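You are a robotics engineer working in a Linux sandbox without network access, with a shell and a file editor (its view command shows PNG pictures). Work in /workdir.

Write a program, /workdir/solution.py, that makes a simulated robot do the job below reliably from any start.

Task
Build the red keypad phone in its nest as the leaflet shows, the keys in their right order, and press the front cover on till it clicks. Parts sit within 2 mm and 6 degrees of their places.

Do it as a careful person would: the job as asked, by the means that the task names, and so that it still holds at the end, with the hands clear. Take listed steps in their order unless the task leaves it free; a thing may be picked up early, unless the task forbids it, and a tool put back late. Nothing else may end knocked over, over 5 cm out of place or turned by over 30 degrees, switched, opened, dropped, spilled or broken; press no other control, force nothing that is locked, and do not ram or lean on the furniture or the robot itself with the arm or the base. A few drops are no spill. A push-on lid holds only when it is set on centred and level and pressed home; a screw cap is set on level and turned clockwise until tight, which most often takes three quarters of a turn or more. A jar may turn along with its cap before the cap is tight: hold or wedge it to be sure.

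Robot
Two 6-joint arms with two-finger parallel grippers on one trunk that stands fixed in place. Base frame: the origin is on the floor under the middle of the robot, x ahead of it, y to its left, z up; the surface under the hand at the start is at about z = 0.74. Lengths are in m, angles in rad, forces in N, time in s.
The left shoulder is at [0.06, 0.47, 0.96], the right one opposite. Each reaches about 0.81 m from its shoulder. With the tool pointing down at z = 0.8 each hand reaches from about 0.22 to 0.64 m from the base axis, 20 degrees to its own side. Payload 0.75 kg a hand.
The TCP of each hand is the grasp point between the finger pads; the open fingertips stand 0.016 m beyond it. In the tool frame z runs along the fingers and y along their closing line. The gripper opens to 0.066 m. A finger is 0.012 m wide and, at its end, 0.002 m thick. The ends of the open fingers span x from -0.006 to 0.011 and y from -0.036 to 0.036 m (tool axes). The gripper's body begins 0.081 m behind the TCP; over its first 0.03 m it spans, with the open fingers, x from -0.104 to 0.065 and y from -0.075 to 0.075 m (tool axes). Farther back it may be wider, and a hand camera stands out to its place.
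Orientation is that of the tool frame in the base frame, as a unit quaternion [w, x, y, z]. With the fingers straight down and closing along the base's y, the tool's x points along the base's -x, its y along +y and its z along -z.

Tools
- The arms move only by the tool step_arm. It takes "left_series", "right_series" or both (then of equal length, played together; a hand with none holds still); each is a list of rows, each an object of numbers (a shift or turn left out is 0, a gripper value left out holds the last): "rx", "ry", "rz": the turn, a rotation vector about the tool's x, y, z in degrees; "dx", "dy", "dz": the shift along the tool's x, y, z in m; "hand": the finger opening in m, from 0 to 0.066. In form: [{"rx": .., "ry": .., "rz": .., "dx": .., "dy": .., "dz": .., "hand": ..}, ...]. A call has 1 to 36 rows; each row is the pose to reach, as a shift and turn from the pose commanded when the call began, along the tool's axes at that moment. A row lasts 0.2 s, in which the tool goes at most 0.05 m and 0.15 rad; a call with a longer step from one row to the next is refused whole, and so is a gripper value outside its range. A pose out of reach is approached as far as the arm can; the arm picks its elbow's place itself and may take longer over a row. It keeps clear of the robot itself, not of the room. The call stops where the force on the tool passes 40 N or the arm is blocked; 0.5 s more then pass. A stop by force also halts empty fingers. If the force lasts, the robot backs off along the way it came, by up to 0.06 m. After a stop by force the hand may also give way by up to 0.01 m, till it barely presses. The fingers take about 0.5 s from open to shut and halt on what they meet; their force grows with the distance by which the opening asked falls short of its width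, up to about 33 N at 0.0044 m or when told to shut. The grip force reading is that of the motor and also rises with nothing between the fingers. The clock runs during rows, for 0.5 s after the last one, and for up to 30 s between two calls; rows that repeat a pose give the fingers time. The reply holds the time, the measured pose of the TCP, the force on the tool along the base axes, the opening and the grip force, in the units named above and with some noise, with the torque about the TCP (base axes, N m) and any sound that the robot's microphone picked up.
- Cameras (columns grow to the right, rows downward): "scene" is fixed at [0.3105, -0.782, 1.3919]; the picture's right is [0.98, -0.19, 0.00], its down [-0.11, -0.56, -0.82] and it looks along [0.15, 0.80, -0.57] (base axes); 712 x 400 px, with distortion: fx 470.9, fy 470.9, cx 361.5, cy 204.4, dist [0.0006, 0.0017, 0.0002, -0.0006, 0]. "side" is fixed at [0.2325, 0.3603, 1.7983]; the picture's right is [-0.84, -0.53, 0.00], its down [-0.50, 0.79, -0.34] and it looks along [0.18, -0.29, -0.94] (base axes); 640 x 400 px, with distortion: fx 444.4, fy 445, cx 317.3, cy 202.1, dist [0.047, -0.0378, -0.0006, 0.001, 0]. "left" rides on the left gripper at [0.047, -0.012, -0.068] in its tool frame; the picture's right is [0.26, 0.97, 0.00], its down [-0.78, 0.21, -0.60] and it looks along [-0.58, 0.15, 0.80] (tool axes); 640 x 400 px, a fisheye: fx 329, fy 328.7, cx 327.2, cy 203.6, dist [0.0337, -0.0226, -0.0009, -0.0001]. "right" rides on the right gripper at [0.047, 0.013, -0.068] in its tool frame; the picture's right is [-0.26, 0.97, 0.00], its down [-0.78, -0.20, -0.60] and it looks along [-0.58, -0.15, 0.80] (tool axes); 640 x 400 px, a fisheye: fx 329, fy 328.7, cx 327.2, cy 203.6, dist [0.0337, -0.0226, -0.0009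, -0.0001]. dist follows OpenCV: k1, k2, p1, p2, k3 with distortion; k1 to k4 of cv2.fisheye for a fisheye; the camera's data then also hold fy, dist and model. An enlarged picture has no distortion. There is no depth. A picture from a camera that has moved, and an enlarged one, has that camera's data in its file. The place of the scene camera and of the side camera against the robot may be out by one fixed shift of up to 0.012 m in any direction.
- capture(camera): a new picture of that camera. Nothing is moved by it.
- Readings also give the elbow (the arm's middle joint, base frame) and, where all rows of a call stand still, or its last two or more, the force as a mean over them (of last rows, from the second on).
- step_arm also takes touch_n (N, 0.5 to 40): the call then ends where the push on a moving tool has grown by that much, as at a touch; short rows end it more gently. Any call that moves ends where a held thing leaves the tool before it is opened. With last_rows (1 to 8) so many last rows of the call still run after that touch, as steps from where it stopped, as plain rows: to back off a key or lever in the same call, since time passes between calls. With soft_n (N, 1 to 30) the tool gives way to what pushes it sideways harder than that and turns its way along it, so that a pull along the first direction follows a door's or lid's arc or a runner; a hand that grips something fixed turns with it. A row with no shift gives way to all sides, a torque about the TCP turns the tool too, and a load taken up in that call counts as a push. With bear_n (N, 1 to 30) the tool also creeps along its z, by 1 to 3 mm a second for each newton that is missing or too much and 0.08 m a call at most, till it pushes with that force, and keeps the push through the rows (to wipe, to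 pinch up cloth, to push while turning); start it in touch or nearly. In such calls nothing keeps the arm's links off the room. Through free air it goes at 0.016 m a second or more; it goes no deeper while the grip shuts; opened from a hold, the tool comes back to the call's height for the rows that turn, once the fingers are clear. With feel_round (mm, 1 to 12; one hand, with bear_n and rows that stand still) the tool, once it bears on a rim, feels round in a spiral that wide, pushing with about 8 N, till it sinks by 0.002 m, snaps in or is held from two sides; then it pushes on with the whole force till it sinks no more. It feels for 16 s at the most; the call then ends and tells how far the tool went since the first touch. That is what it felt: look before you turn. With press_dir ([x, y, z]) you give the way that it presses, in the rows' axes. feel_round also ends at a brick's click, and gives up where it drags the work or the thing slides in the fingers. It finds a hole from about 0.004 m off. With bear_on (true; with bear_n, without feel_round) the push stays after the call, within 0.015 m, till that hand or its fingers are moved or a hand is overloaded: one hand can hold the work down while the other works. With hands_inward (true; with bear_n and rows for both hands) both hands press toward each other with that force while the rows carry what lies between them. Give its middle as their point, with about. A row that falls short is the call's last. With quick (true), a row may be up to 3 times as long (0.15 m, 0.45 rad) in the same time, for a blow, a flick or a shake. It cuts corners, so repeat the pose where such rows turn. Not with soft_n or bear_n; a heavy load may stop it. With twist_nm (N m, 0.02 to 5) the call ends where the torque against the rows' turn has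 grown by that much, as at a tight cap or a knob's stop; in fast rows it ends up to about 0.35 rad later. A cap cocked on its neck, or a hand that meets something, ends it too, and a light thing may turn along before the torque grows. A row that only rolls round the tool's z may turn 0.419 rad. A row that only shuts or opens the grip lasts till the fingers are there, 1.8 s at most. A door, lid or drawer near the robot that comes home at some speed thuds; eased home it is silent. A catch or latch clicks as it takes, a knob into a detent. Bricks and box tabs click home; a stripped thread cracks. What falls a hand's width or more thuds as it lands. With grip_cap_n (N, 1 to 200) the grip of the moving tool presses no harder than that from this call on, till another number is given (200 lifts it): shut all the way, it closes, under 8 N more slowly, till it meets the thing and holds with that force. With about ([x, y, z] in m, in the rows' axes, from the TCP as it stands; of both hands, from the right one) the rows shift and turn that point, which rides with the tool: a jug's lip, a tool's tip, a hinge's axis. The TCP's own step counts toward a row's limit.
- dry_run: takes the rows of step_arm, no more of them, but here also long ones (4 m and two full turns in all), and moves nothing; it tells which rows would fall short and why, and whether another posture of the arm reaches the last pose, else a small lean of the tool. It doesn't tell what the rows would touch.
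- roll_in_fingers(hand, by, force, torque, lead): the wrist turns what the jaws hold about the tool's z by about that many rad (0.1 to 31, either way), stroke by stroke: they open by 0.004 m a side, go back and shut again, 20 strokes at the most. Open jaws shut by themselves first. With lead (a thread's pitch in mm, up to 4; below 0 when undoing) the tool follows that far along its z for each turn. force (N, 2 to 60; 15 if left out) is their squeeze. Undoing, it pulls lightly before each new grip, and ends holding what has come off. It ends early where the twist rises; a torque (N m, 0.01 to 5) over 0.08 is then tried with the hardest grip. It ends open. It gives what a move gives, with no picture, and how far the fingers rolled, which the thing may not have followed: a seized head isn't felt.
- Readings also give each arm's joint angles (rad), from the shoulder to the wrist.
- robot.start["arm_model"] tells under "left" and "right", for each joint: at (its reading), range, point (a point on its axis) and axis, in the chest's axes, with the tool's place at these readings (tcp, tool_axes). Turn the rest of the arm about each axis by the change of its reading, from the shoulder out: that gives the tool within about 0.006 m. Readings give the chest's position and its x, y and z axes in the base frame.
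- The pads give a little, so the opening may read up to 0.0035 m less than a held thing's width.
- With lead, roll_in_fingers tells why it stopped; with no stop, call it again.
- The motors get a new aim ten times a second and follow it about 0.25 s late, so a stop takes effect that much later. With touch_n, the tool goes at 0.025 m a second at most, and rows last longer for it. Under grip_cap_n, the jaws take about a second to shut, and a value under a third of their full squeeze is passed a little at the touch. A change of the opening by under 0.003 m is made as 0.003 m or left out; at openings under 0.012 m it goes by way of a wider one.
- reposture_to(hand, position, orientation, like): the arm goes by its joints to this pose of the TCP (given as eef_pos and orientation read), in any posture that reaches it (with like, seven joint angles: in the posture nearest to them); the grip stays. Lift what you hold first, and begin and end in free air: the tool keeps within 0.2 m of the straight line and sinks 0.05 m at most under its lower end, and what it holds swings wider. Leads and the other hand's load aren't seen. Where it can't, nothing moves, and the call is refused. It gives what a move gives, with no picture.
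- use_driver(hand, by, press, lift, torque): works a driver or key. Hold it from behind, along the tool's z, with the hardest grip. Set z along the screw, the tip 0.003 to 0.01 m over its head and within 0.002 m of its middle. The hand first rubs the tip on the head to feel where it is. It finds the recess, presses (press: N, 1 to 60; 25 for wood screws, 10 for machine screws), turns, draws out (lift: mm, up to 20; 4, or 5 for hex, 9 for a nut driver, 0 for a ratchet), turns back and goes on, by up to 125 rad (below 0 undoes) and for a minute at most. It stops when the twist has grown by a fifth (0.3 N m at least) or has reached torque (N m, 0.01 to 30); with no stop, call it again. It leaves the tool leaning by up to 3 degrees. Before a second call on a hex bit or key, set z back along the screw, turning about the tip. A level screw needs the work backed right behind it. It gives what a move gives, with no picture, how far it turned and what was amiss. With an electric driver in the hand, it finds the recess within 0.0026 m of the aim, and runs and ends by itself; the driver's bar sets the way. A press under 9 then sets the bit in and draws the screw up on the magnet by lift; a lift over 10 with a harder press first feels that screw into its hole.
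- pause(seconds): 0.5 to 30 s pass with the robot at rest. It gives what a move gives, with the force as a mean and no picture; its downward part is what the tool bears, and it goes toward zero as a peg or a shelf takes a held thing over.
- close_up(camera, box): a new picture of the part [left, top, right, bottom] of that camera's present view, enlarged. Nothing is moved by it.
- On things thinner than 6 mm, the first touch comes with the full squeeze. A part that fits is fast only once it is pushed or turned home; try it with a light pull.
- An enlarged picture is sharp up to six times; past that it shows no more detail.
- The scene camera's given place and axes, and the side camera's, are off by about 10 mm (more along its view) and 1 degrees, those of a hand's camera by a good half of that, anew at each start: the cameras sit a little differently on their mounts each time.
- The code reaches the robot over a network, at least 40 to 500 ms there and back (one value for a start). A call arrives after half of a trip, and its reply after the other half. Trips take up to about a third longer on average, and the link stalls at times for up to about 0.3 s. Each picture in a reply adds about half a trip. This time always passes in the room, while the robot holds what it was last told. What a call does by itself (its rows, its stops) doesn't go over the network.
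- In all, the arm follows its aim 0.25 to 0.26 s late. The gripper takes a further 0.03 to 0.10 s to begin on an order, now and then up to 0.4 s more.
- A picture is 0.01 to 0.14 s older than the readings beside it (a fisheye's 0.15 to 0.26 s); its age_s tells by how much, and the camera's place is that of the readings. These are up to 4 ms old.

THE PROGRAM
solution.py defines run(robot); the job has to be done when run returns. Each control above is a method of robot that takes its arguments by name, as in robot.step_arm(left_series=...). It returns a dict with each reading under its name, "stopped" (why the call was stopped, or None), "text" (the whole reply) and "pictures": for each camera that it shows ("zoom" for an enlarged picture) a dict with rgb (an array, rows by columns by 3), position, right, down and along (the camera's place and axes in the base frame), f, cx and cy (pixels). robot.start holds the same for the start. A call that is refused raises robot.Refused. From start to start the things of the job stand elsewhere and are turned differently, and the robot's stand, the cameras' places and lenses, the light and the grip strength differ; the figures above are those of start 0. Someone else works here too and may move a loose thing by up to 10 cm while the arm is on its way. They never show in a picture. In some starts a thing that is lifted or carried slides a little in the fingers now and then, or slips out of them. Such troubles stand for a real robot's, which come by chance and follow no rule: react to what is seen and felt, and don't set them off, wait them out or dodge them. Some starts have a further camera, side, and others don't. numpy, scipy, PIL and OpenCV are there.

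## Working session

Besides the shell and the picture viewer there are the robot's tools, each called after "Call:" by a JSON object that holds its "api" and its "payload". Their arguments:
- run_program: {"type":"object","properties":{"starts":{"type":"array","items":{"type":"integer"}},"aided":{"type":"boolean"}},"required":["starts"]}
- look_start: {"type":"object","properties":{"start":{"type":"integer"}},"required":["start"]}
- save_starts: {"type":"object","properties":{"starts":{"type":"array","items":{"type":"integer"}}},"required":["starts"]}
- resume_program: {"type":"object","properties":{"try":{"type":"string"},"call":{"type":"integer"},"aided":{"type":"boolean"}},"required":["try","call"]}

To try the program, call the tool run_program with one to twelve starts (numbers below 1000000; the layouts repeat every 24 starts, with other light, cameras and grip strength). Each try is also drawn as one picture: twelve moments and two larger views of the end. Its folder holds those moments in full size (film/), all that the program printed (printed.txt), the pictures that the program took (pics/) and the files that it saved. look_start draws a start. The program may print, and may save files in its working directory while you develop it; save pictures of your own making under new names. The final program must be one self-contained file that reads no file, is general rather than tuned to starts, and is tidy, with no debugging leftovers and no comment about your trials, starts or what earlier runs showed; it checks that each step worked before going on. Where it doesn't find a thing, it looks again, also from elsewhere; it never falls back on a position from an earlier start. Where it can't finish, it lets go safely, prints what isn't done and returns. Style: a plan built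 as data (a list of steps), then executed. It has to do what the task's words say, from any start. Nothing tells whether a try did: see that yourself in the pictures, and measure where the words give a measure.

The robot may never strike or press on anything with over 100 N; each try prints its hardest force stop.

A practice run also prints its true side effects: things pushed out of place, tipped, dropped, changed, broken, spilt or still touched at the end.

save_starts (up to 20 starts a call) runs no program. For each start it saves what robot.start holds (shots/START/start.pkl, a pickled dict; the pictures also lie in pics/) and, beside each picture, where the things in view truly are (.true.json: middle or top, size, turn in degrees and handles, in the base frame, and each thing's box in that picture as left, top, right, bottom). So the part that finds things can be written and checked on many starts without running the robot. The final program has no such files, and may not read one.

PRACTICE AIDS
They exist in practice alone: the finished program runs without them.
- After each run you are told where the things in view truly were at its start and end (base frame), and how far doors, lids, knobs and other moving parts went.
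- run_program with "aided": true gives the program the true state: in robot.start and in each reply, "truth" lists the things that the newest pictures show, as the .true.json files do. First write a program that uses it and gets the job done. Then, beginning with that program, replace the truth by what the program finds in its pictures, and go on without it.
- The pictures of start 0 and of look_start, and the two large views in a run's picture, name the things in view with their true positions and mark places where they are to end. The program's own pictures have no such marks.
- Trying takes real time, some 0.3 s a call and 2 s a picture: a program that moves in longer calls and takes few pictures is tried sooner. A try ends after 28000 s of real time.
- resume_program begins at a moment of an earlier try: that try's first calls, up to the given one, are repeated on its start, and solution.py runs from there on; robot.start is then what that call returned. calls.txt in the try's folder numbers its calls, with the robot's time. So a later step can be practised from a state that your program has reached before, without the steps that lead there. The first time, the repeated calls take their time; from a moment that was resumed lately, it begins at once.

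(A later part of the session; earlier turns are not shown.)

```bash
cd /workdir; cat src/7_job.py
```

```text
# ---------------------------------------------------------------- the plan

@dataclass
class Seat:
    """Put a part on its support, at this place in the support's frame, between guides this tall.

    It is let go with this gap over them, and only when it is this near along its own x and y. All in mm.
    """
    part: str
    support: str
    at: tuple
    guide: float
    near: tuple = (0.5, 0.5)
    gap: float = 1.0


@dataclass
class Press:
    """Press a seated part home at this point (mm, in its frame)."""
    part: str
    point: tuple


KEY_ROW = {"guide": 2.4, "near": (0.55, 0.3), "gap": 1.6}
PLAN = [
    Seat("back shell", "nest", (0, 0, NEST_TOP + 1.45), 3.0, (1.1, 1.0)),
    Seat("motor", "back shell", (14.5, 34, SHELL_FLOOR), 2.7, gap=0.2),
    Seat("speaker", "back shell", (-10.5, 34, SHELL_FLOOR), 2.7),
    Seat("battery", "back shell", (0, -18, SHELL_FLOOR), 2.7, (0.6, 0.6)),
    Seat("board", "back shell", (0, 0, BOARD_SEAT), 4.9, (0.7, 0.6)),
    Seat("earpiece", "board", (0, 52.4, BOARD_TOP), 2.0, (0.45, 0.45)),
    Seat("display", "board", (0, 27, BOARD_TOP), 2.0),
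    Seat("key frame", "board", (0, -27, BOARD_TOP), 3.7, (0.6, 0.6)),
    Seat("call row", "key frame", (0, 25, 0), **KEY_ROW),
    Seat("row 123", "key frame", (0, 14, 0), **KEY_ROW),
    Seat("row 456", "key frame", (0, 3, 0), **KEY_ROW),
    Seat("row 789", "key frame", (0, -8, 0), **KEY_ROW),
    Seat("row *0#", "key frame", (0, -19, 0), **KEY_ROW),
    Seat("front cover", "back shell", (0, 0, SHELL_RIM + 0.9), 1.7, (0.7, 0.6), 1.5),
    Press("front cover", (0, 9.5))]
SEATS = {step.part: step for step in PLAN if isinstance(step, Seat)}


def place_in_nest(name):
    return np.zeros(3) if name == "nest" else place_in_nest(SEATS[name].support) + SEATS[name].at


@functools.cache
def phone_of(*names):
    """The nest with these parts in their seats, as one shape."""
    return assembled([(NEST, np.zeros(3))] + [(SHAPES[name], place_in_nest(name)) for name in names])


# ---------------------------------------------------------------- the workplace

TABLE_HEIGHT = 0.74
OVERVIEWS = ((0.45, 0.1, 25), (0.45, 0.1, 55), (0.48, 0.22, 25), (0.42, 0.02, 35))
NEST_VIEWS = (((0, 0, 1), 2.2), ((-0.7, 0, 1), -0.8), ((0, 0.7, 1), 0.7), ((-0.5, 0.5, 1), -2.4),
              ((-0.6, -0.3, 1), 0.8), ((0.3, 0.5, 1), 2.4), ((-0.9, 0.2, 1), 2.6))
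WORK_AREA = (np.array([0.24, -0.44]), np.array([0.76, 0.55]))
SURVEY_SLANTS = ((0, 0, 1), (-0.4, 0.3, 1), (-0.3, -0.4, 1))
MOST_SURVEYS = 5
PHONE_DOUBT = spread(1.5 * MM, 0.5 * DEG)
SEATED_DOUBT = spread(0.7 * MM, 2 * DEG)
SUPPORT_DOUBT = spread(np.array([0.7, 0.7, 0.3]) * MM, np.array([0.3, 0.3, 0.8]) * DEG)


def side_for(point):
    return "left" if point[1] > -0.02 else "right"


def corner_gap(shape, first, second):
    """How far the corners of a shape in one pose are from those in another, sideways and upward."""
    gaps = carry(second, shape.corners) - carry(first, shape.corners)
    return np.array([np.linalg.norm(gaps[:, :2], axis=1).max(), np.abs(gaps[:, 2]).max()])


def overlapping(first, second):
    """Whether of two (shape, pose) pairs one has its middle within the other's outline."""
    return any((np.abs((inverse(place) @ other)[:2, 3]) < shape.size[:2] / 2).all()
               for (shape, place), (_, other) in ((first, second), (second, first)))


class Workplace:
    """The arms, the table, the nest and the parts, as far as they have been measured."""

    def __init__(self, robot):
        self.table = Table(TABLE_HEIGHT)
        self.arms = {side: Arm(robot, side, self.table) for side in ("right", "left")}
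        self.calibration = Calibration(list(self.arms.values()))
        self.nest = self.active = None
        self.seated, self.pressed, self.loose, self.overviews = [], [], {}, []
        self.blamed = {name: [] for name in SEATS}
        self.unseen = {}
        self.surveys = self.misses = 0

    def use(self, side):
        """The arm on this side, with the other one out of its way."""
        if self.active != side:
            self.arms["left" if side == "right" else "right"].park()
            self.active = side
        return self.arms[side]

    @property
    def phone(self):
        return phone_of(*self.seated)

    @property
    def has_clicked(self):
        return sum(arm.clicks for arm in self.arms.values()) > 0

    def is_on_nest(self, point):
        return self.table.terrain(self.table.nest).at(point)

    def seat_of(self, name):
        return self.nest @ pose(None, place_in_nest(name) * MM)

    def is_in_seat(self, name, seen, lenience=1.0):
        shape = SHAPES[name]
        tolerance = np.array([2 * MM, np.clip(0.62 * SEATS[name].guide, 1.25, 2) * MM + 0.008 * shape.radius])
        seat = self.seat_of(name)
        return (corner_gap(shape, seat, squared_up(name, seen, seat).pose) < lenience * tolerance).all()

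    def note_seated(self, name):
        self.seated.append(name)
        self.remember(name, [])

    def unseat(self, name):
        self.seated.remove(name)
        self.remember(name, [Estimate(self.seat_of(name), SEATED_DOUBT)])

    def shift_in(self, picture, name, place):
        """The frame that moves the known phone, and above all a part's support, onto that in a picture.

        The part itself is at this place, where it hides some of the phone.
        """
        view, support = copy.copy(picture), SEATS[name].support
        view.hiding = [(SHAPES[name], place), *picture.hiding]
        seen = fit(view, self.phone, Estimate(self.nest, PHONE_DOUBT), camera_doubt=NO_DOUBT)
        shift = seen.pose @ inverse(self.nest) if seen.score > 0.4 else np.eye(4)
        if support not in self.seated:
            return shift
        number = self.seated.index(support)
        view.hiding += [(SHAPES[later], shift @ self.seat_of(later)) for later in self.seated[number + 1:]]
        seen = fit(view, SHAPES[support], Estimate(shift @ self.seat_of(support), SUPPORT_DOUBT),
                   [(phone_of(*self.seated[:number]), shift @ self.nest)], NO_DOUBT)
        return seen.pose @ inverse(self.seat_of(support)) if seen.score > 0.45 else shift

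    def uncovered(self, *newest):
        """The seated parts that have neither a later one on them nor one of these (shape, pose) pairs."""
        things = [(SHAPES[name], self.seat_of(name)) for name in self.seated] + list(newest)
        return [name for number, name in enumerate(self.seated)
                if not any(overlapping(things[number], later) for later in things[number + 1:])]

    def review(self, pictures, newest):
        """Take back the uncovered parts that two pictures no longer show in their seats."""
        for name in self.uncovered(newest):
            guess = Estimate(self.seat_of(name), SEATED_DOUBT)
            behind = [(phone_of(*(other for other in self.seated if other != name)), self.nest), newest]
            sightings = [fit(picture, SHAPES[name], guess, behind) for picture in pictures]
            sure = max(conviction(picture, name, seen) for picture, seen in zip(pictures, sightings))
            if sure <= 0 or not self.is_in_seat(name, fused(*sightings), 1.25):
                self.unseat(name)

    def recheck(self):
        """Take back each uncovered part that a close look of its own does not show in its seat."""
        for name in self.uncovered():
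            if name in self.seated:
                self.unseat(name)
                if self.is_in_seat(name, self.locate(name)):
                    self.note_seated(name)

    def loose_things(self, but=None):
        return [(SHAPES[name], places[0].pose) for name, places in self.loose.items() if places and name != but]

    def remember(self, name, places):
        self.loose[name] = places
        self.table.furnish(self.loose_things())

    def sight_nest(self, arm, picture, known):
        guesses = [Estimate(self.calibration.nest, spread(0.004, 2 * DEG))] if known else []
        for _ in range(2):
            seen = max((recognise(picture, {"nest": NEST}, guess)[1] for guess in guesses),
                       key=lambda estimate: estimate.score, default=None)
            if seen and seen.score > 0.5 and (seen.pose[:3, 1] @ self.calibration.nest[:3, 1] > 0.9
                                              or not self.calibration.has_nest):
                if not self.calibration.has_nest:
                    self.calibration.guess_nest(seen.pose, TABLE_HEIGHT)
                self.calibration.add(arm, picture, seen, of_nest=True)
                return True
            guesses = search(picture, NEST, "top", TABLE_HEIGHT)
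        return False

    def calibrate(self, side):
        arm, sign = self.use(side), 1 if side == "left" else -1
        fingers_seen = nest_seen = False
        for number, (x, y, lean) in enumerate(OVERVIEWS):
            if number >= 2 and fingers_seen and nest_seen:
                break
            arm.go(joints_at(side, tool_pose([x, y * sign, TABLE_HEIGHT + 0.24], np.pi, lean * DEG)), WIDE_OPEN)
            fingers_seen = fingers_seen or self.calibration.add_fingers(arm)
            picture = arm.photo()
            nest_seen |= self.sight_nest(arm, picture, nest_seen)
            self.overviews.append(picture)
        if not (fingers_seen and nest_seen):
            raise Trouble("the %s camera does not find the nest and its own fingers" % side)
        self.table.redraw(self.overviews)
        self.table.find_leaflet(self.calibration.nest)
        sights = 0
        for (x, y, z), spin in NEST_VIEWS:
            picture = arm.look(self.calibration.nest[:3, 3], 0.19, 0.1, (x, y * sign, z), spin * sign)
            sights += self.sight_nest(arm, picture, True)
        if sights < 4:
            raise Trouble("the %s arm could not be calibrated" % side)
        self.nest = self.calibration.nest
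        self.table.height = self.nest[2, 3]

    def survey(self):
        """Picture all of the work area that is not known to be bare, and find the loose parts in it."""
        if self.surveys >= MOST_SURVEYS:
            raise Trouble("the table has been searched in vain")
        table, pictures = self.table, []
        slant = SURVEY_SLANTS[self.surveys % len(SURVEY_SLANTS)]
        spots = np.mgrid[tuple(slice(low, high, 0.008) for low, high in zip(*WORK_AREA))].reshape(2, -1).T
        spots = np.column_stack([spots, np.full(len(spots), table.height)])
        spots = spots[table.terrain(~widened(table.nest | (table.leaflet > 0), 0.012)).at(spots)]
        if self.surveys:
            table.bare[:] = False
        while len(spots := spots[~table.terrain(table.bare).at(spots)]):
            first = spots[np.argmax(spots[:, 1] * (1 if self.active == "left" or not pictures else -1))]
            near = np.linalg.norm(spots - first, axis=1) < 0.11
            aim = spots[near].mean(axis=0)
            pictures.append(self.use(side_for(aim)).look(aim, 0.22, 0.125, slant))
            shown = table.terrain(~widened(~table.note(pictures[-1]), 0.02)).at(spots)
            spots = spots[~shown & (np.linalg.norm(spots - first, axis=1) > 0.03)]
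        if not self.surveys:
            table.redraw(self.overviews + pictures)
            table.find_leaflet(self.nest)
        self.surveys += 1
        self.loose = self.find(pictures, [name for name in SEATS if name not in self.seated], {})
        table.furnish(self.loose_things())

    def find(self, pictures, names, known, phone=()):
        return {name: [squared_up(name, seen, self.seat_of(name)) for seen in places if not self.is_rack(name, seen)]
                for name, places in find_parts(pictures, names, known, self.table, phone).items()}

    def is_rack(self, name, seen):
        """Whether the blank side of a part that has been handled seems to show where something has always stood."""
        shape = SHAPES[name]
        return (bool(self.blamed[name]) and shape.radius > TINY and face_up(seen.pose) != "top"
                and self.table.fixed[self.table.footprint(shape, seen.pose)].mean() > 0.75)

    def inspect(self, name, guess):
        """Whether the part lies near a guess, by a close look from two sides, which change after each miss."""
        centre, radius = middle_of(name, guess), SHAPES[name].radius
        if on_nest := self.is_on_nest(centre):
            centre, radius = (centre + carry(self.nest, UP * 0.02)) / 2, max(radius, 0.05)
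        arm = self.use(side_for(centre))
        inward = unit((SHOULDER[arm.side] - centre) * (1, 1, 0))
        across = about_z(self.misses * 65 * DEG) @ np.cross(UP, inward)
        toward = UP + 0.15 * inward + (name in ROUND) * 0.7 * (-1) ** self.misses * guess.pose[:3, 2] * (1, 1, 0)
        pictures = [arm.look(centre, 0.135 + 0.5 * radius, radius + 0.025, toward + aside * across)
                    for aside in (-0.45, 0.45)]
        for picture in pictures:
            if on_nest:
                picture.move(inverse(self.shift_in(picture, name, guess.pose)))
            self.table.note(picture)
        sure, member, seen = study(pictures, name, guess.loosened(1.5 * MM, 3 * DEG), self.table.height,
                                   [(self.phone, self.nest)])
        if sure <= 0 or not rests_near(member, seen, self.table.height) or self.is_rack(name, seen):
            self.misses += 1
            return False
        self.misses = 0
        self.table.fixed &= ~widened(self.table.footprint(SHAPES[name], seen.pose), 5 * MM)
        if face_up(seen.pose) != "top":
            member = name
        if member not in self.seated:
            self.remember(member, [on_a_face(member, squared_up(member, seen, guess.pose))])
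            if on_nest:
                self.review(pictures, (SHAPES[member], seen.pose))
        return member == name

    def look_round(self, name, centre):
        """Where a part may be that has gone from a place."""
        arm = self.use(side_for(centre))
        pictures = [arm.look(centre + (x, y, 0), 0.22, 0.125) for x, y in ((-0.05, -0.05), (-0.05, 0.05), (0.04, 0))]
        for picture in pictures:
            self.table.note(picture)
        known = {other: places[0] for other, places in self.loose.items() if places and other != name}
        return self.find(pictures, [name], known, [(self.phone, self.nest)]).get(name, [])

    def locate(self, name):
        """A part's estimate, from a close look; it is searched for, farther and farther afield, if need be."""
        last = self.loose.get(name, [])[:1]

        def guesses():
            yield from self.loose.get(name, [])[:3]
            for seen in last:
                yield from self.look_round(name, middle_of(name, seen))[:3] + last
            for _ in SURVEY_SLANTS:
                self.survey()
                yield from self.loose.get(name, [])[:3] + self.look_round(name, self.nest[:3, 3])[:3]

        if not any(self.inspect(name, guess) for guess in guesses()):
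            self.remember(name, last)
            raise Trouble("the %s is not to be found" % name)
        return self.loose[name][0]


# ---------------------------------------------------------------- handling the parts

GRIP_FORCE = 14
HOLD_DOUBT = (1.0 * MM, 3 * DEG)
MOVES_PER_PART = 10
LOOKS = 4
LINING_UP = 3.0

# How far a part may have slid and turned in the fingers, and how much better that has to fit a picture.
SLIPS = ((0.01 * MM, 0.01 * DEG, 0.0), (0.5 * MM, 0.8 * DEG, 0.12), (1.5 * MM, 3 * DEG, 0.2), (4 * MM, 12 * DEG, 0.3))
SWINGS, SWUNG = np.array([-50, -25, 25, 50]) * DEG, (4 * MM, 12 * DEG, 0.42)
SURE_HOLD, FAIR_HOLD, UNKNOWN_HOLD = 0.5, 0.35, 0.15


class Handling:
    """Brings one part from wherever it lies into its seat."""

    def __init__(self, place, step):
        self.place, self.step, self.name, self.shape = place, step, step.part, SHAPES[step.part]
        self.arm = self.held = self.width = None
        self.lifted = False

    def photo(self, guess, least_radius=0.0):
        return self.arm.photo(middle_of(self.name, guess), max(self.shape.radius + 0.01, least_radius))

    def sight(self, guess):
        """The part near a guess, in a new picture. Missed twice in one place, it is taken to show too poorly."""
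        picture, behind = self.photo(guess), [(self.place.phone, self.place.nest)]

        def sureness(seen):
            return max(conviction(picture, self.name, seen), (seen.score - 0.55) / 2)

        seen = fit(picture, self.shape, guess, behind, start=guess.loosened(1 * MM, 0))
        if sureness(seen) < 0.35:
            wider = guess.loosened(4 * MM, 12 * DEG)
            other = fit(picture, self.shape, wider, behind)
            seen = other if sureness(other) > max(1.3 * sureness(seen), 0) else seen
        if sureness(seen) > 0:
            return squared_up(self.name, seen, guess.pose)
        before, self.place.unseen[self.name] = self.place.unseen.get(self.name), guess
        if before is None or np.linalg.norm(middle_of(self.name, guess) - middle_of(self.name, before)) > 2.5 * MM:
            raise Lost("the %s is not where it was" % self.name)
        return guess

    def is_holding(self):
        return self.arm.opening > max(self.width - 3 * MM, 0.5 * self.width)

    def note_hold(self, held):
        self.held, self.arm.load = held, carry(held.pose, self.shape.corners)

    def measure_hold(self, picture, holds, slips, shift=np.eye(4)):
        """Find which of these poses the part has in the tool's frame, or how it has slipped from one."""
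        if not self.is_holding():
            raise Lost("the %s is not in the fingers" % self.name)
        tool, behind = self.arm.tool, [(self.place.phone, shift @ self.place.nest)]

        def account(hold, slide, roll, handicap):
            guess = Estimate(tool @ hold, spread(slide, roll))
            start = guess.loosened(min(3 * slide, 1.5 * MM), min(3 * roll, 2 * DEG))
            seen = squared_up(self.name, fit(picture, self.shape, guess, behind, NO_DOUBT, start=start), guess.pose)
            risen = (middle_of(self.name, seen) - middle_of(self.name, guess))[2]
            turned = np.linalg.norm(difference(guess.pose, seen.pose)[3:])
            return seen.score - handicap - 0.12 * max(risen / MM - 0.5, 0) - 0.01 * turned / DEG, seen

        accounts = [account(hold, *slip) for hold in holds for slip in slips]
        if max(seen.score for _, seen in accounts) < SURE_HOLD:
            accounts += [account(turned_about(TIP, about_y(angle)) @ holds[-1], *SWUNG) for angle in SWINGS]
        self.note_hold(max(accounts, key=lambda pair: pair[0])[1].moved(inverse(tool)))

    def sight_phone(self):
        """Check the hold in a new picture, and return how far the phone seems shifted there."""
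        held = self.held.moved(self.arm.tool)
        picture = self.photo(held, 0.05)
        shift = self.place.shift_in(picture, self.name, held.pose)
        self.measure_hold(picture, [self.held.pose], SLIPS, shift)
        if self.held.score < UNKNOWN_HOLD:
            raise Trouble("the %s cannot be made out in the fingers" % self.name)
        return shift

    def reach_for(self, move, seen):
        """Bring the open fingers down beside the part; return its estimate and the tool pose aimed at."""
        arm, grasp = self.place.use(move.arm.side), move.grasp
        tool = seen.pose @ grasp.hold
        away = unit(UP - tool[:3, 1] * tool[2, 1])
        hover = arm.solve(shifted(tool, away * HOVER))
        arm.go(arm.solve(shifted(tool, UP * HOVER)) if hover is None else hover, WIDE_OPEN)
        seen = self.sight(seen.loosened(0.6 * MM, 0.4 * DEG))
        self.place.loose[self.name] = [seen]
        if corner_gap(self.shape, tool @ inverse(grasp.hold), seen.pose).max() > 5 * MM:
            raise Lost("the %s has moved" % self.name)
        tool, table = seen.pose @ grasp.hold, self.place.table.height_under(self.shape, seen.pose)
        arm.slide(shifted(tool, away * 0.01), move.opening)
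        tips = finger_points(move.opening, (0,))
        lowest = 0.0 if grasp.ledge else carry(tool, tips)[:, 2].min() - table
        if lowest < 0.9 * MM:
            short = arm.land(shifted(tool, -UP * lowest), tips, min(1.0 * MM, (move.opening - grasp.width) / 4))
        else:
            arm.settle(shifted(tool, away * 0.008), tips, np.array([1.3, 1.3, 2.8]) * MM)
            arm.slide(shifted(tool, away * 0.5 * MM))
            short = -arm.settle(tool, tips, np.array([1.0, 1.0, 0.65]) * MM)[2]
        if short > 2.8 * MM:
            raise Trouble("the fingers do not get down beside the %s" % self.name)
        return seen, tool

    def pick(self, move, seen):
        arm, grasp = self.arm, move.grasp
        seen, aimed = self.reach_for(move, seen)
        self.width = grasp.width
        arm.grip(0.0, grip_cap_n=GRIP_FORCE)
        self.width, centred = arm.opening + 0.8 * MM, carry(inverse(aimed) @ arm.tool, TIP) * (0, 1, 0)
        self.note_hold(seen.moved(shifted(inverse(arm.tool), centred)))
        if not -3.5 * MM - 0.2 * grasp.room < self.width - grasp.width < 3 * MM + grasp.room:
            raise Trouble("the fingers have missed the %s" % self.name)
        start = arm.tool
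        try:
            arm.slide(shifted(start, UP * HOVER))
        finally:
            self.lifted = arm.tool[2, 3] > start[2, 3] + 0.3 * HOVER
        holds = [self.held.pose] + ([] if grasp.square is None else [inverse(grasp.square)])
        if grasp.width < NARROW and grasp.room > 4 * MM and self.width < grasp.width + 0.2 * grasp.room:
            del holds[0]
        self.measure_hold(self.photo(self.held.moved(arm.tool)), holds, SLIPS[1:])
        self.place.table.vacate(self.shape, seen.pose)

    def let_go(self):
        """Open the fingers a little and draw them away upward."""
        arm = self.arm
        if self.held is not None:
            self.place.loose[self.name] = [self.held.moved(arm.tool).loosened(*HOLD_DOUBT)]
        self.held, self.lifted, arm.load = None, False, np.zeros((0, 3))
        if self.width is not None:
            arm.grip(max(arm.opening, self.width) + RELEASE)
        arm.swing(TIP, 8 * MM)
        arm.slide(shifted(arm.tool, UP * HOVER))

    def grasp(self):
        return Grasp(inverse(self.held.pose), self.width)

    def carry_over(self, target):
        """Bring the held part to hover over a target."""
        joints = self.arm.solve(shifted(target @ inverse(self.held.pose), UP * HOVER))
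        if joints is None:
            raise Trouble("the %s cannot be put down as it is held" % self.name)
        self.arm.go(joints)

    def put_on_table(self, planner, target):
        self.carry_over(target)
        goal = shifted(target @ inverse(self.held.pose), UP * max(-planner.finger_room(self.grasp(), target), 0))
        self.arm.land(goal, self.arm.load, 4 * MM)
        self.arm.relax()
        self.let_go()

    def put_in_seat(self, planner, target):
        """Hold the part just over its guides, and let it slip in once pictures and readings agree that it is true."""
        arm, goal = self.arm, None
        tolerance = np.append(np.array(self.step.near) * MM, 0.9 * MM + 0.004 * self.shape.radius)
        self.carry_over(target)
        arm.slide(shifted(planner.release_over(self.grasp(), target) @ inverse(self.held.pose), UP * 7 * MM))
        for look in range(LOOKS):
            before, shift = goal, self.sight_phone()
            goal = shift @ planner.release_over(self.grasp(), target) @ inverse(self.held.pose)
            if not look:
                above = shifted(goal, UP * LINING_UP * MM)
                arm.slide(above)
                for stage in (above, goal):
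                    arm.settle(stage, arm.load, 1.6 * tolerance, yaw_of(target))
                continue
            arm.settle(goal, arm.load, tolerance, yaw_of(target), steady=True)
            if (np.abs((carry(goal, arm.load) - carry(before, arm.load)) @ target[:3, :3]) < 1.2 * tolerance).all():
                break
        if (np.abs((carry(goal, arm.load) - carry(arm.tool, arm.load)) @ target[:3, :3]) > 4 * tolerance).any():
            arm.slide(shifted(arm.tool, UP * HOVER))
            raise Trouble("the %s cannot be brought over its seat" % self.name)
        self.let_go()

    def recover(self, planner):
        """Free the hand after a trouble; what it has lifted is set down on the table."""
        arm = self.arm
        for _ in range(3 * self.lifted):
            with contextlib.suppress(Trouble):
                arm.grip(0.0)
                if self.is_holding():
                    return self.put_on_table(planner, planner.anywhere(arm, self.grasp()))
                fall = np.median(planner.gaps(carry(arm.tool, arm.load))) - self.shape.size[2] / 2
                self.held.pose = inverse(arm.tool) @ shifted(arm.tool @ self.held.pose, -UP * fall)
            if not (self.lifted and self.is_holding()):
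                break
        return self.let_go()

    def move(self, seen, may_seat=True):
        """Make one move with the part from where it was seen: into its seat, or to a better place on the table."""
        blamed = self.place.blamed[self.name]
        if len(blamed) >= MOVES_PER_PART:
            raise Trouble("the %s could not be seated" % self.name)
        planner = Planner(self.place, self.step)
        move = planner.best_move(seen.pose, blamed, may_seat)
        if move.cost == np.inf:
            self.place.survey()
            raise Trouble("no hand can take the %s and put it down" % self.name)
        self.arm = move.arm
        try:
            self.pick(move, seen)
            put = planner.move_as_held(self.arm, self.grasp(), move.to_seat and self.held.score > FAIR_HOLD)
            (self.put_in_seat if put.to_seat else self.put_on_table)(planner, put.target)
            blamed.append((move.grasp.hold, 0.7))
        except Trouble as trouble:
            blamed.append((move.grasp.hold, 0.0 if isinstance(trouble, Lost) and not self.lifted else 4.0))
            self.recover(planner)

    def advance(self):
        """Look where the part is, and unless that is its seat or another has left its own, move it."""
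        place = self.place
        seated, seen = len(place.seated), place.locate(self.name)
        if place.is_in_seat(self.name, seen):
            place.note_seated(self.name)
        elif len(place.seated) == seated:
            self.move(seen)
```

```bash
cd /workdir; cat src/6_planner.py src/8_run.py
```

```text
# ---------------------------------------------------------------- planning grasps

WIDEST_GRASP = 0.057
NARROW = 0.012
TIP_WIDTH = 0.01
OVERLAP = 1.2 * MM
PICK_MARGINS = ((5 * MM, 0.0), (3.5 * MM, 0.6), (2.2 * MM, 1.8))
LEANS = np.arange(-45, 46, 5) * DEG
RELEASE = 4.5 * MM
HOVER = 0.03
STAGING_NEAR = np.array([0.35, 0.02])
STAGING_COST = 5.0
TURNS_LEFT = {"top": 0, "near side": 1, "far side": 1, "foot": 2}
GAZE = unit(TIP - CAMERA_MOUNT["left"][:3, 3] * (1, 0, 1))

# Bars that can be pinched apart from a part's outline, as (middle, size) in mm.
BARS = {"front cover": (((24.9, -24), (6.2, 44)), ((-24.9, -24), (6.2, 44)), ((0, -57), (34, 9.9)))}
# Low walls by which a thin part can be lifted, as (middle, width and length pinched, the width's bearing in degrees,
# room beside them for a fingertip) in mm.
WALLS = {"board": [((0, 11.85), 45.9, 7.6, 0, 1.4), ((0, 52.4), 17.9, 9.9, 0, 3.5),
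                   *(((a * 19.15, 27), 37.9, 7.6, 90, 3.5) for a in (1, -1)),
                   *(((a * 19.15, 27 + b * 15.15), 10.4, 0, -45 * a * b, 3.5) for a, b in CORNERS)]}
WALL_HEIGHT = 2 * MM
# Parts whose corners are sharp and near enough to each other to be pinched across a diagonal.
CORNERED = ("display",)


@dataclass
class Grasp:
    """The tool's pose in a part's frame, the part's width between the fingers, and how poor a grasp that is.

    The fingers reach so deep down the part's sides, which are so thick. A grasp that is askew needs
    more room than its width, and may turn the part till it is held squarely. In a grasp with a ledge,
    the fingertips are set down on the part itself, that far from its walls.
    """
    hold: np.ndarray
    width: float
    cost: float = 0.0
    depth: float = 0.0
    thick: float = 0.0
    room: float = 0.0
    square: np.ndarray = None
    ledge: float = 0.0


@dataclass
class Move:
    """A part is taken by this arm with this grasp, and put down in its seat or, for now, on the table."""
    cost: float
    arm: Arm
    grasp: Grasp
    opening: float
    target: np.ndarray
    to_seat: bool


def shallowness(depth):
    return (4 * MM / np.clip(depth, 0.3 * MM, 5 * MM)) ** 2 + 120 * max(1.6 - depth / MM, 0)


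def jam_cost(terrain, tool, width):
    """What speaks against shutting the fingers to this width, where they may meet something else first."""
    return 8 * np.clip(-terrain.gaps(carry(tool, finger_points(width))).min() / MM - 0.2, 0, 1)


def pinches(length, width, thick, leans):
    """Ways to pinch a block across its width, in a frame on the middle of its top: the grasp and the spot pinched.

    A block of no length stands for opposite corners or a disc, which the deepest points of the fingertips have to meet.
    """
    by_corners = not length and width > NARROW
    depths = [thick] + ([thick + 2.2 * MM] if thick < 4 * MM else []) + [
        depth for depth in np.array([2.2, 3, 3.7, 4.5, 6]) * MM if depth < thick - 0.4 * MM and not by_corners]
    farthest = length / 2 - 8 * MM
    steps = round(farthest / (7 * MM if width < 0.02 else 12 * MM))
    offsets = np.linspace(-farthest, farthest, 2 * steps + 1) if steps > 0 else [0.0]
    for lean, offset, depth in itertools.product(leans, offsets, depths):
        tool = tool_pose((0, 0, 0), 0, lean)
        downhill = np.array([-np.sign(tool[2, 0] + 1e-9), 0, 0])
        touching = min(TIP_WIDTH, depth / (abs(np.sin(lean)) + 1e-9))
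        corner, middle = carry(tool, [TIP + downhill * TIP_WIDTH / 2, TIP + downhill * (TIP_WIDTH - touching) / 2])
        if not length and touching < TIP_WIDTH:
            middle = (2 * corner + middle) / 3
        tool[:3, 3] = offset - middle[0], 0, -depth - corner[2]
        cost = shallowness(min(depth, thick + OVERLAP)) + 1.5 * (1 - touching / TIP_WIDTH)
        cost += 3 * abs(offset) / length if length else by_corners * (3 if depth > thick else 8)
        yield Grasp(tool, width, cost, depth, thick), np.array([offset, 0, -depth / 2])


def blocks_of(name, face, with_bars):
    """What can be pinched when this face is up: a frame on its top with y across it, length, width and thickness.

    Across a round part that stands on its rim, only the lower half counts.
    """
    shape = SHAPES[name]
    to_part = inverse(pose(FACES[face], -FACES[face] @ shape.middle))
    extent = np.abs(FACES[face] @ shape.size)
    blocks = [((0, 0), extent[:2])] + [np.array(bar) * MM for bar in BARS.get(name, ()) if with_bars]
    is_disc = name in ROUND and face in ("top", "foot")
    for (centre, size), yaw in itertools.product(blocks, range(0, 360, 15 if is_disc else 90)):
        length, width = size[::-1] if yaw % 180 == 90 else size
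        thick = extent[2] / 2 + 0.8 * MM if name in ROUND and width > length else extent[2]
        if width < WIDEST_GRASP and (size is blocks[0][1] or width < length):
            frame = pose(about_z(yaw * DEG), [*centre, thick - extent[2] / 2])
            yield to_part @ frame, 0.0 if is_disc else length, width, thick
    for x, y in itertools.product((1, -1), repeat=2) if name in CORNERED and extent[2] == shape.size[2] else ():
        frame = pose(about_z(np.arctan2(x * extent[0], y * extent[1])), UP * extent[2] / 2)
        yield to_part @ frame, 0.0, np.hypot(*extent[:2]) - 0.8 * MM, extent[2]


def wall_grasps(name):
    shape = SHAPES[name]
    for (centre, width, length, bearing, ledge), side in itertools.product(WALLS.get(name, ()), (90, -90)):
        frame = pose(about_z((bearing + side) * DEG), np.array([*centre, 0]) * MM + UP * (shape.size[2] + WALL_HEIGHT))
        lever = abs(frame[:2, 3] @ frame[:2, 0])
        for grasp, _ in pinches(length * MM, width * MM, WALL_HEIGHT, LEANS):
            if grasp.depth == WALL_HEIGHT:
                yield replace(grasp, hold=frame @ grasp.hold, ledge=ledge * MM,
                              cost=grasp.cost + 30 * lever + 2 / ledge)


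@functools.cache
def square_grasps(name, face):
    return [replace(grasp, hold=frame @ grasp.hold) for frame, *block in blocks_of(name, face, False)
            for grasp, _ in pinches(*block, LEANS)] + list(wall_grasps(name))


def askew_grasps(name, face, source):
    """Grasps with the hand rolled and turned against the part: level with the table, or leaning far for reach."""
    for frame, length, width, thick in blocks_of(name, face, True):
        up = (source @ frame)[2, :3]
        pitch, bank = np.arctan2(up[0], up[2]), np.arctan2(-up[1], up[2])
        most = (64 if width < 0.015 else 45) * DEG
        twists = [(roll * DEG, skew * DEG) for roll in range(-24, 25, 8) for skew in (0, 8, 16, 24, 32, 43, 53)
                  for skew in {skew, -skew} if abs(skew * DEG) < most - 10 * DEG]
        for leans, turns in (((-20, 0, 14, 28), [(bank, 0.0)]), ((-50, -42, 25, 34, 41), twists)):
            pinched = pinches(length, width, thick, np.array(leans) * DEG + pitch)
            for (grasp, spot), (roll, skew) in itertools.product(pinched, turns):
                across, slant = width * np.cos(roll), np.tan(abs(skew))
                room = width / np.cos(skew) - across + 0.018 * slant + thick * np.tan(abs(roll))
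                sunk = pose(None, -UP * width / 2 * np.sin(abs(roll)) * (width > NARROW))
                inside = 2 * abs(spot[0]) + width * slant + min(TIP_WIDTH / np.cos(skew), 0.3 * length) <= length
                if inside and across + room < WIDEST_GRASP and abs(roll) + abs(skew) < most:
                    tipping = 800 * width * roll ** 2 if width > 5 * thick else 0.0
                    yield Grasp(frame @ turned_about(spot, about_z(skew) @ about_x(roll)) @ sunk @ grasp.hold, across,
                                grasp.cost + 1 + (5 + 150 * width) * np.hypot(roll, skew) + tipping, grasp.depth,
                                thick, room, frame @ grasp.hold)


def leans_onto(name, face):
    """How a part may lean as it is let go and still come to lie with this face up, as (cost, rotation)."""
    extent, leans = np.abs(FACES[face] @ SHAPES[name].size), [(0.0, np.eye(3))]
    for (axis, about), sign in itertools.product(((1, about_x), (0, about_y)), (1, -1)):
        slight, tipping = min(15 * DEG, 0.01 / extent[axis]), np.arctan2(extent[axis], extent[2])
        if face == "top" or axis == 1:
            leans.append((2.1, about(sign * slight)))
        if face == "top":
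            leans.append((4.2, about(2 * sign * slight)))
        if face == "top" and "foot" in faces_of(name):
            leans += [(cost, about(sign * (tipping - spare * DEG))) for cost, spare in ((9, 22), (12, 12), (16, 6))]
    return leans


class Planner:
    """Chooses how to take one part and where to put it, in the workplace as it is known now."""

    def __init__(self, place, step):
        self.place, self.step, self.name, self.shape = place, step, step.part, SHAPES[step.part]
        self.others = place.loose_things(step.part)
        self.terrains = [place.table.ground(self.others), relief_of(place.phone, place.nest)]
        self.seat = place.seat_of(step.part)
        self.rise = (step.guide + step.gap) * MM + 0.004 * self.shape.radius
        tilts = np.array([-1, -0.55, 0.55, 1]) * 1.1 * MM / self.shape.radius if self.shape.radius < 0.03 else ()
        self.seats = [(0.0, self.seat)] + [
            (2 * abs(tilt) * self.shape.radius / MM,
             resting(self.shape, self.seat[:3, :3] @ about(tilt), self.seat[:3, 3]))
            for about in (about_x, about_y) for tilt in tilts]

    def gaps(self, points):
        return np.minimum(*(terrain.gaps(points) for terrain in self.terrains))

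    def posture_cost(self, arm, tool):
        joints = arm.solve(tool, 0.02)
        if joints is None or arm.solve(shifted(tool, UP * HOVER)) is None:
            return np.inf
        room = self.gaps(carry(tool, PALM)).min()
        if room < 0.003:
            return np.inf
        return (20 * max(joints[1] - 1.14, 0) + 25 * max(1.1 - joints[2], 0) ** 2 + 3 * max(0.55 - joints[4], 0)
                + 0.3 * abs(joints[3]) + 3 * max(abs(joints[5]) - 2.7, 0) + 120 * max(0.018 - room, 0)
                + 3 * (1 + tool[2, 2]) + 5 * (1 + tool[2, :3] @ GAZE) ** 2)

    def pick_cost(self, arm, grasp, source):
        """What speaks against taking the part so, and how far to open the fingers for it."""
        tool, table = source @ grasp.hold, self.place.table.height
        cost = self.posture_cost(arm, tool) if abs(tool[2, 1]) < 0.6 else np.inf
        if cost == np.inf:
            return np.inf, WIDE_OPEN
        tips, foot = carry(tool, finger_points(grasp.width))[:, 2].min(), carry(source, self.shape.corners)[:, 2].min()
        if tips < table - 1.5 * MM:
            return np.inf, WIDE_OPEN
        edges = carry(grasp.hold, TIP + np.outer((-0.5, 0.5), (0, grasp.width, 0))) * (1, 1, 0)
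        ground = np.clip(carry(source, edges)[:, 2].min(), table, table + 1.5 * MM)
        depth = min(grasp.depth, grasp.thick + OVERLAP)
        cost += shallowness(min(depth, grasp.depth - max(ground - tips, 0))) - shallowness(depth)
        if foot > table + 2.5 * MM and self.shape.radius < 0.02:
            cost += 5 * max(foot + 0.5 * MM - tips, 0) / MM
        cost += jam_cost(self.terrains[1], tool, grasp.width)
        choices = []
        for margin, extra in [(grasp.ledge, 0.0)] if grasp.ledge else PICK_MARGINS:
            opening = min(round(grasp.width + grasp.room + 2 * margin, 4), WIDE_OPEN)
            points = carry(grasp.hold, finger_points(opening))
            hits = np.clip(-(self.gaps(carry(source, points)) + 0.8 * MM) / (2.5 * MM), 0, 1)
            if grasp.ledge:
                hits *= (np.abs(points[:, :2]) > self.shape.size[:2] / 2 + 2 * MM).any(axis=1)
            choices.append((cost + extra + 6 * hits.max() + 40 * hits.mean(), opening))
        return min(choices)

    def finger_room(self, grasp, target):
        """The least gap under the fingers as they let the part go in this pose."""
        points = np.vstack([finger_points(grasp.width + extra, margin=0.6) for extra in (0.0, RELEASE)])
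        return self.gaps(carry(target @ grasp.hold, points)).min()

    def put_cost(self, arm, grasp, target, good_room, least_room):
        cost = self.posture_cost(arm, target @ grasp.hold)
        room = self.finger_room(grasp, target) if cost < np.inf else 0.0
        return cost + 1.3 * max(good_room - room, 0) / MM if room >= least_room else np.inf

    def seating(self, arm, grasp, slack=0.0):
        """The cost of seating the part with this grasp, and its pose then: level, or a little tilted for reach."""
        best = np.inf, self.seat
        for extra, target in self.seats:
            if extra < best[0] - 2:
                hidden = 8 * (1 + (target @ grasp.hold)[2, :3] @ GAZE) ** 2 + 3 * (grasp.width < 8 * MM)
                cost = self.put_cost(arm, grasp, shifted(target, UP * self.rise), 2 * MM, -1 * MM - slack)
                best = min(best, (extra + hidden + cost, target), key=lambda way: way[0])
        return best

    def release_over(self, grasp, target):
        """Where the part is let go: clear of its guides, and with the fingers clear of the phone."""
        above = shifted(target, UP * self.rise)
        return shifted(above, UP * max(0.5 * MM - self.finger_room(grasp, above), 0))

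    def seatings(self):
        """The moves that seat the part, without the cost of picking it up, the cheapest first."""
        moves = []
        for arm, grasp in itertools.product(self.place.arms.values(), square_grasps(self.name, "top")):
            cost, target = self.seating(arm, grasp)
            if cost < np.inf:
                moves.append(Move(grasp.cost + cost, arm, grasp, WIDE_OPEN, target, True))
        if not moves:
            raise Trouble("no arm reaches the seat of the %s" % self.name)
        return sorted(moves, key=lambda move: move.cost)

    def stagings(self):
        """Poses on the table from which the part can go on, as (cost of the rest, pose), the cheapest first."""
        spots = self.place.table.open_spots(self.shape.radius + 0.025, STAGING_NEAR, self.others)
        options, flush = [], [move for move in self.seatings if move.grasp.depth <= move.grasp.thick]
        onward = [move for arm in self.place.arms.values() for move in [each for each in flush if each.arm is arm][:12]]
        faces = FACES if self.shape.radius < SMALL else ["top"]
        for spot, yaw, face in itertools.product(spots, np.arange(0, 360, 30) * DEG, faces):
            if face == "top":
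                target = resting(self.shape, about_z(yaw), spot)
                rest = min((move.cost + self.pick_cost(move.arm, move.grasp, target)[0] for move in onward),
                           default=np.inf)
            else:
                rest = self.seatings[0].cost + 25 * TURNS_LEFT[face]
            rest += STAGING_COST + 40 * max(STAGING_NEAR[0] - spot[0], 0)
            options += [(rest + extra, resting(self.shape, about_z(yaw) @ lean @ FACES[face], spot))
                        for extra, lean in leans_onto(self.name, face)]
        return sorted(options, key=lambda option: option[0])

    def via_table(self, picks, best):
        """The best of a given move and those that follow one of these picks by putting the part on the table."""
        picks = sorted(picks, key=lambda pick: pick.cost)[:400]
        for rest, target in self.stagings:
            for pick in picks:
                if pick.cost + rest >= best.cost:
                    break
                if target[2, :3] @ pick.grasp.hold[:3, 2] < -0.35:
                    cost = pick.cost + rest + self.put_cost(pick.arm, pick.grasp, target, 0.0, -6 * MM)
                    if cost < best.cost:
                        best = Move(cost, pick.arm, pick.grasp, pick.opening, target, False)
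        return best

    def best_move(self, source, failed, may_seat):
        """The best move from where the part lies. Grasps like the (hold, blame) pairs that failed count as worse."""
        table = self.place.table
        source = shifted(source, UP * (table.height - table.height_under(self.shape, source)))
        beside = table.ground(self.others)
        beside.heights[widened(table.footprint(self.shape, source), 3 * MM) | table.bare] = -1
        beside.heights = cv2.dilate(beside.heights, np.ones((5, 5), np.uint8))

        def picked(arm, grasp):
            cost, opening = self.pick_cost(arm, grasp, source)
            if cost < np.inf and grasp.square is not None:
                cost += jam_cost(beside, source @ grasp.hold, grasp.width)
            for other, blame in failed if cost < np.inf else ():
                unlike = difference(grasp.hold, other) / np.repeat([0.012, 0.4], 3)
                cost += blame * np.exp(-unlike @ unlike)
            return Move(grasp.cost + cost, arm, grasp, opening, None, False)

        best = Move(np.inf, None, None, WIDE_OPEN, None, False)
        for move in self.seatings if may_seat else ():
            if move.cost < best.cost:
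                pick = picked(move.arm, move.grasp)
                cost = move.cost + pick.cost - move.grasp.cost
                if cost < best.cost:
                    best = Move(cost, move.arm, move.grasp, pick.opening, move.target, True)
        faces = [face for face in faces_of(self.name) if source[2, :3] @ FACES[face][2] > 0.5]
        arms = [arm for side, arm in self.place.arms.items() if np.hypot(*(source[:3, 3] - SHOULDER[side])[:2]) < 0.82]
        for grasps_of, extra in ((square_grasps, 3), (functools.partial(askew_grasps, source=source), 9)):
            if best.cost > self.seatings[0].cost + STAGING_COST + extra:
                picks = (picked(arm, grasp) for face in faces for grasp in grasps_of(self.name, face) for arm in arms)
                best = self.via_table([pick for pick in picks if pick.cost < np.inf], best)
        return best

    def pressing(self, spot):
        """How to set the shut fingertips' lower edge on a spot, with reach to spare below it: arm, tool pose, edge."""
        ways = []
        for arm, yaw, lean in itertools.product(self.place.arms.values(), range(0, 360, 15), range(15, 41, 5)):
            tool = tool_pose((0, 0, 0), yaw * DEG, lean * DEG)
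            edge = TIP - (np.sign(tool[2, 0]) * TIP_WIDTH / 2, 0, 0)
            tool[:3, 3] = spot - carry(tool, edge)
            cost = self.posture_cost(arm, tool) + self.posture_cost(arm, shifted(tool, -UP * 0.05))
            ways.append((cost, arm, tool, edge))
        cost, *way = min(ways, key=lambda way: way[0])
        if cost == np.inf:
            raise Trouble("no hand reaches the %s" % self.name)
        return way

    def anywhere(self, arm, grasp):
        """A pose on the table for the part as it hangs in the fingers now."""
        rotation = (arm.tool @ inverse(grasp.hold))[:3, :3]
        spots = self.place.table.open_spots(self.shape.radius + 0.025, STAGING_NEAR, self.others)
        targets = [resting(self.shape, about_z(yaw * DEG) @ rotation, spot)
                   for spot in spots for yaw in range(0, 360, 15)]
        return min(targets, key=lambda target: self.posture_cost(arm, target @ grasp.hold))

    def move_as_held(self, arm, grasp, to_seat):
        """Where to put the part, given how it has come to sit in the fingers."""
        cost, target = self.seating(arm, grasp, 0.8 * MM)
        best = Move(cost if to_seat else np.inf, arm, grasp, WIDE_OPEN, target, True)
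        if best.cost == np.inf:
            best = self.via_table([Move(0.0, arm, grasp, WIDE_OPEN, None, False)], best)
        if best.cost == np.inf:
            raise Trouble("the %s cannot be put down as it is held" % self.name)
        return best


# ---------------------------------------------------------------- pressing

PRESS_FORCES = (10, 13, 16, 19, 22, 25, 28, 30)


def press(place, step):
    """Press a seated part harder and harder till it clicks."""
    shape, seat = SHAPES[step.part], place.seat_of(step.part)
    spot = carry(seat, np.append(np.array(step.point) * MM, shape.size[2]))
    arm, tool, edge = Planner(place, SEATS[step.part]).pressing(spot)
    place.use(arm.side).go(arm.solve(shifted(tool, UP * HOVER)), WIDE_OPEN)
    picture = arm.photo(spot, shape.radius)
    seen = fit(picture, shape, Estimate(seat, PHONE_DOUBT), [(place.phone, place.nest)])
    if conviction(picture, step.part, seen) <= 0:
        return
    arm.grip(0.0)
    arm.land(seen.pose @ inverse(seat) @ tool, edge[None], 0.8 * MM)
    touching, asked, felt = arm.joints, np.zeros(3), UP * 4.0
    with contextlib.suppress(Stopped):
        for force in PRESS_FORCES:
            asked += (UP * force - felt) * (0.2, 0.2, 0.9)
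            felt = arm.push(touching, edge, asked)
            if place.has_clicked:
                break
        for share in (0.6, 0.3):
            arm.push(touching, edge, share * asked)
    arm.push(touching, edge, np.zeros(3))
    arm.swing(edge, 8 * MM)
    arm.slide(shifted(arm.tool, UP * HOVER))


def press_home(place, step):
    """Press a part home. If it does not click and stay, take it off and look whether all is in place beneath it."""
    if not place.has_clicked:
        press(place, step)
    if place.has_clicked:
        place.pressed.append(step.part)
        return
    place.unseat(step.part)
    seen = place.locate(step.part)
    while place.is_on_nest(middle_of(step.part, seen)):
        Handling(place, SEATS[step.part]).move(seen, may_seat=False)
        seen = place.locate(step.part)
    place.recheck()


# ---------------------------------------------------------------- the job

MOST_TROUBLES = 4


def is_done(place, step):
    return step.part in (place.seated if isinstance(step, Seat) else place.pressed)


def carry_out(place, step):
    if isinstance(step, Seat):
        Handling(place, step).advance()
    else:
        press_home(place, step)


def work(place):
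    """Always go on with the first step that is not done: a part that has left its seat comes up again."""
    troubles = 0
    while step := next((step for step in PLAN if not is_done(place, step)), None):
        try:
            carry_out(place, step)
        except Trouble:
            troubles += 1
            if troubles > MOST_TROUBLES:
                raise


def run(robot):
    place = Workplace(robot)
    try:
        for side in place.arms:
            place.calibrate(side)
        place.survey()
        work(place)
    except Exception as trouble:
        undone = ["%s the %s" % (type(step).__name__.lower(), step.part) for step in PLAN if not is_done(place, step)]
        print("Stopped: %s. Not done: %s." % (trouble, ", ".join(undone)))
    for arm in place.arms.values():
        with contextlib.suppress(Trouble):
            arm.park()
```

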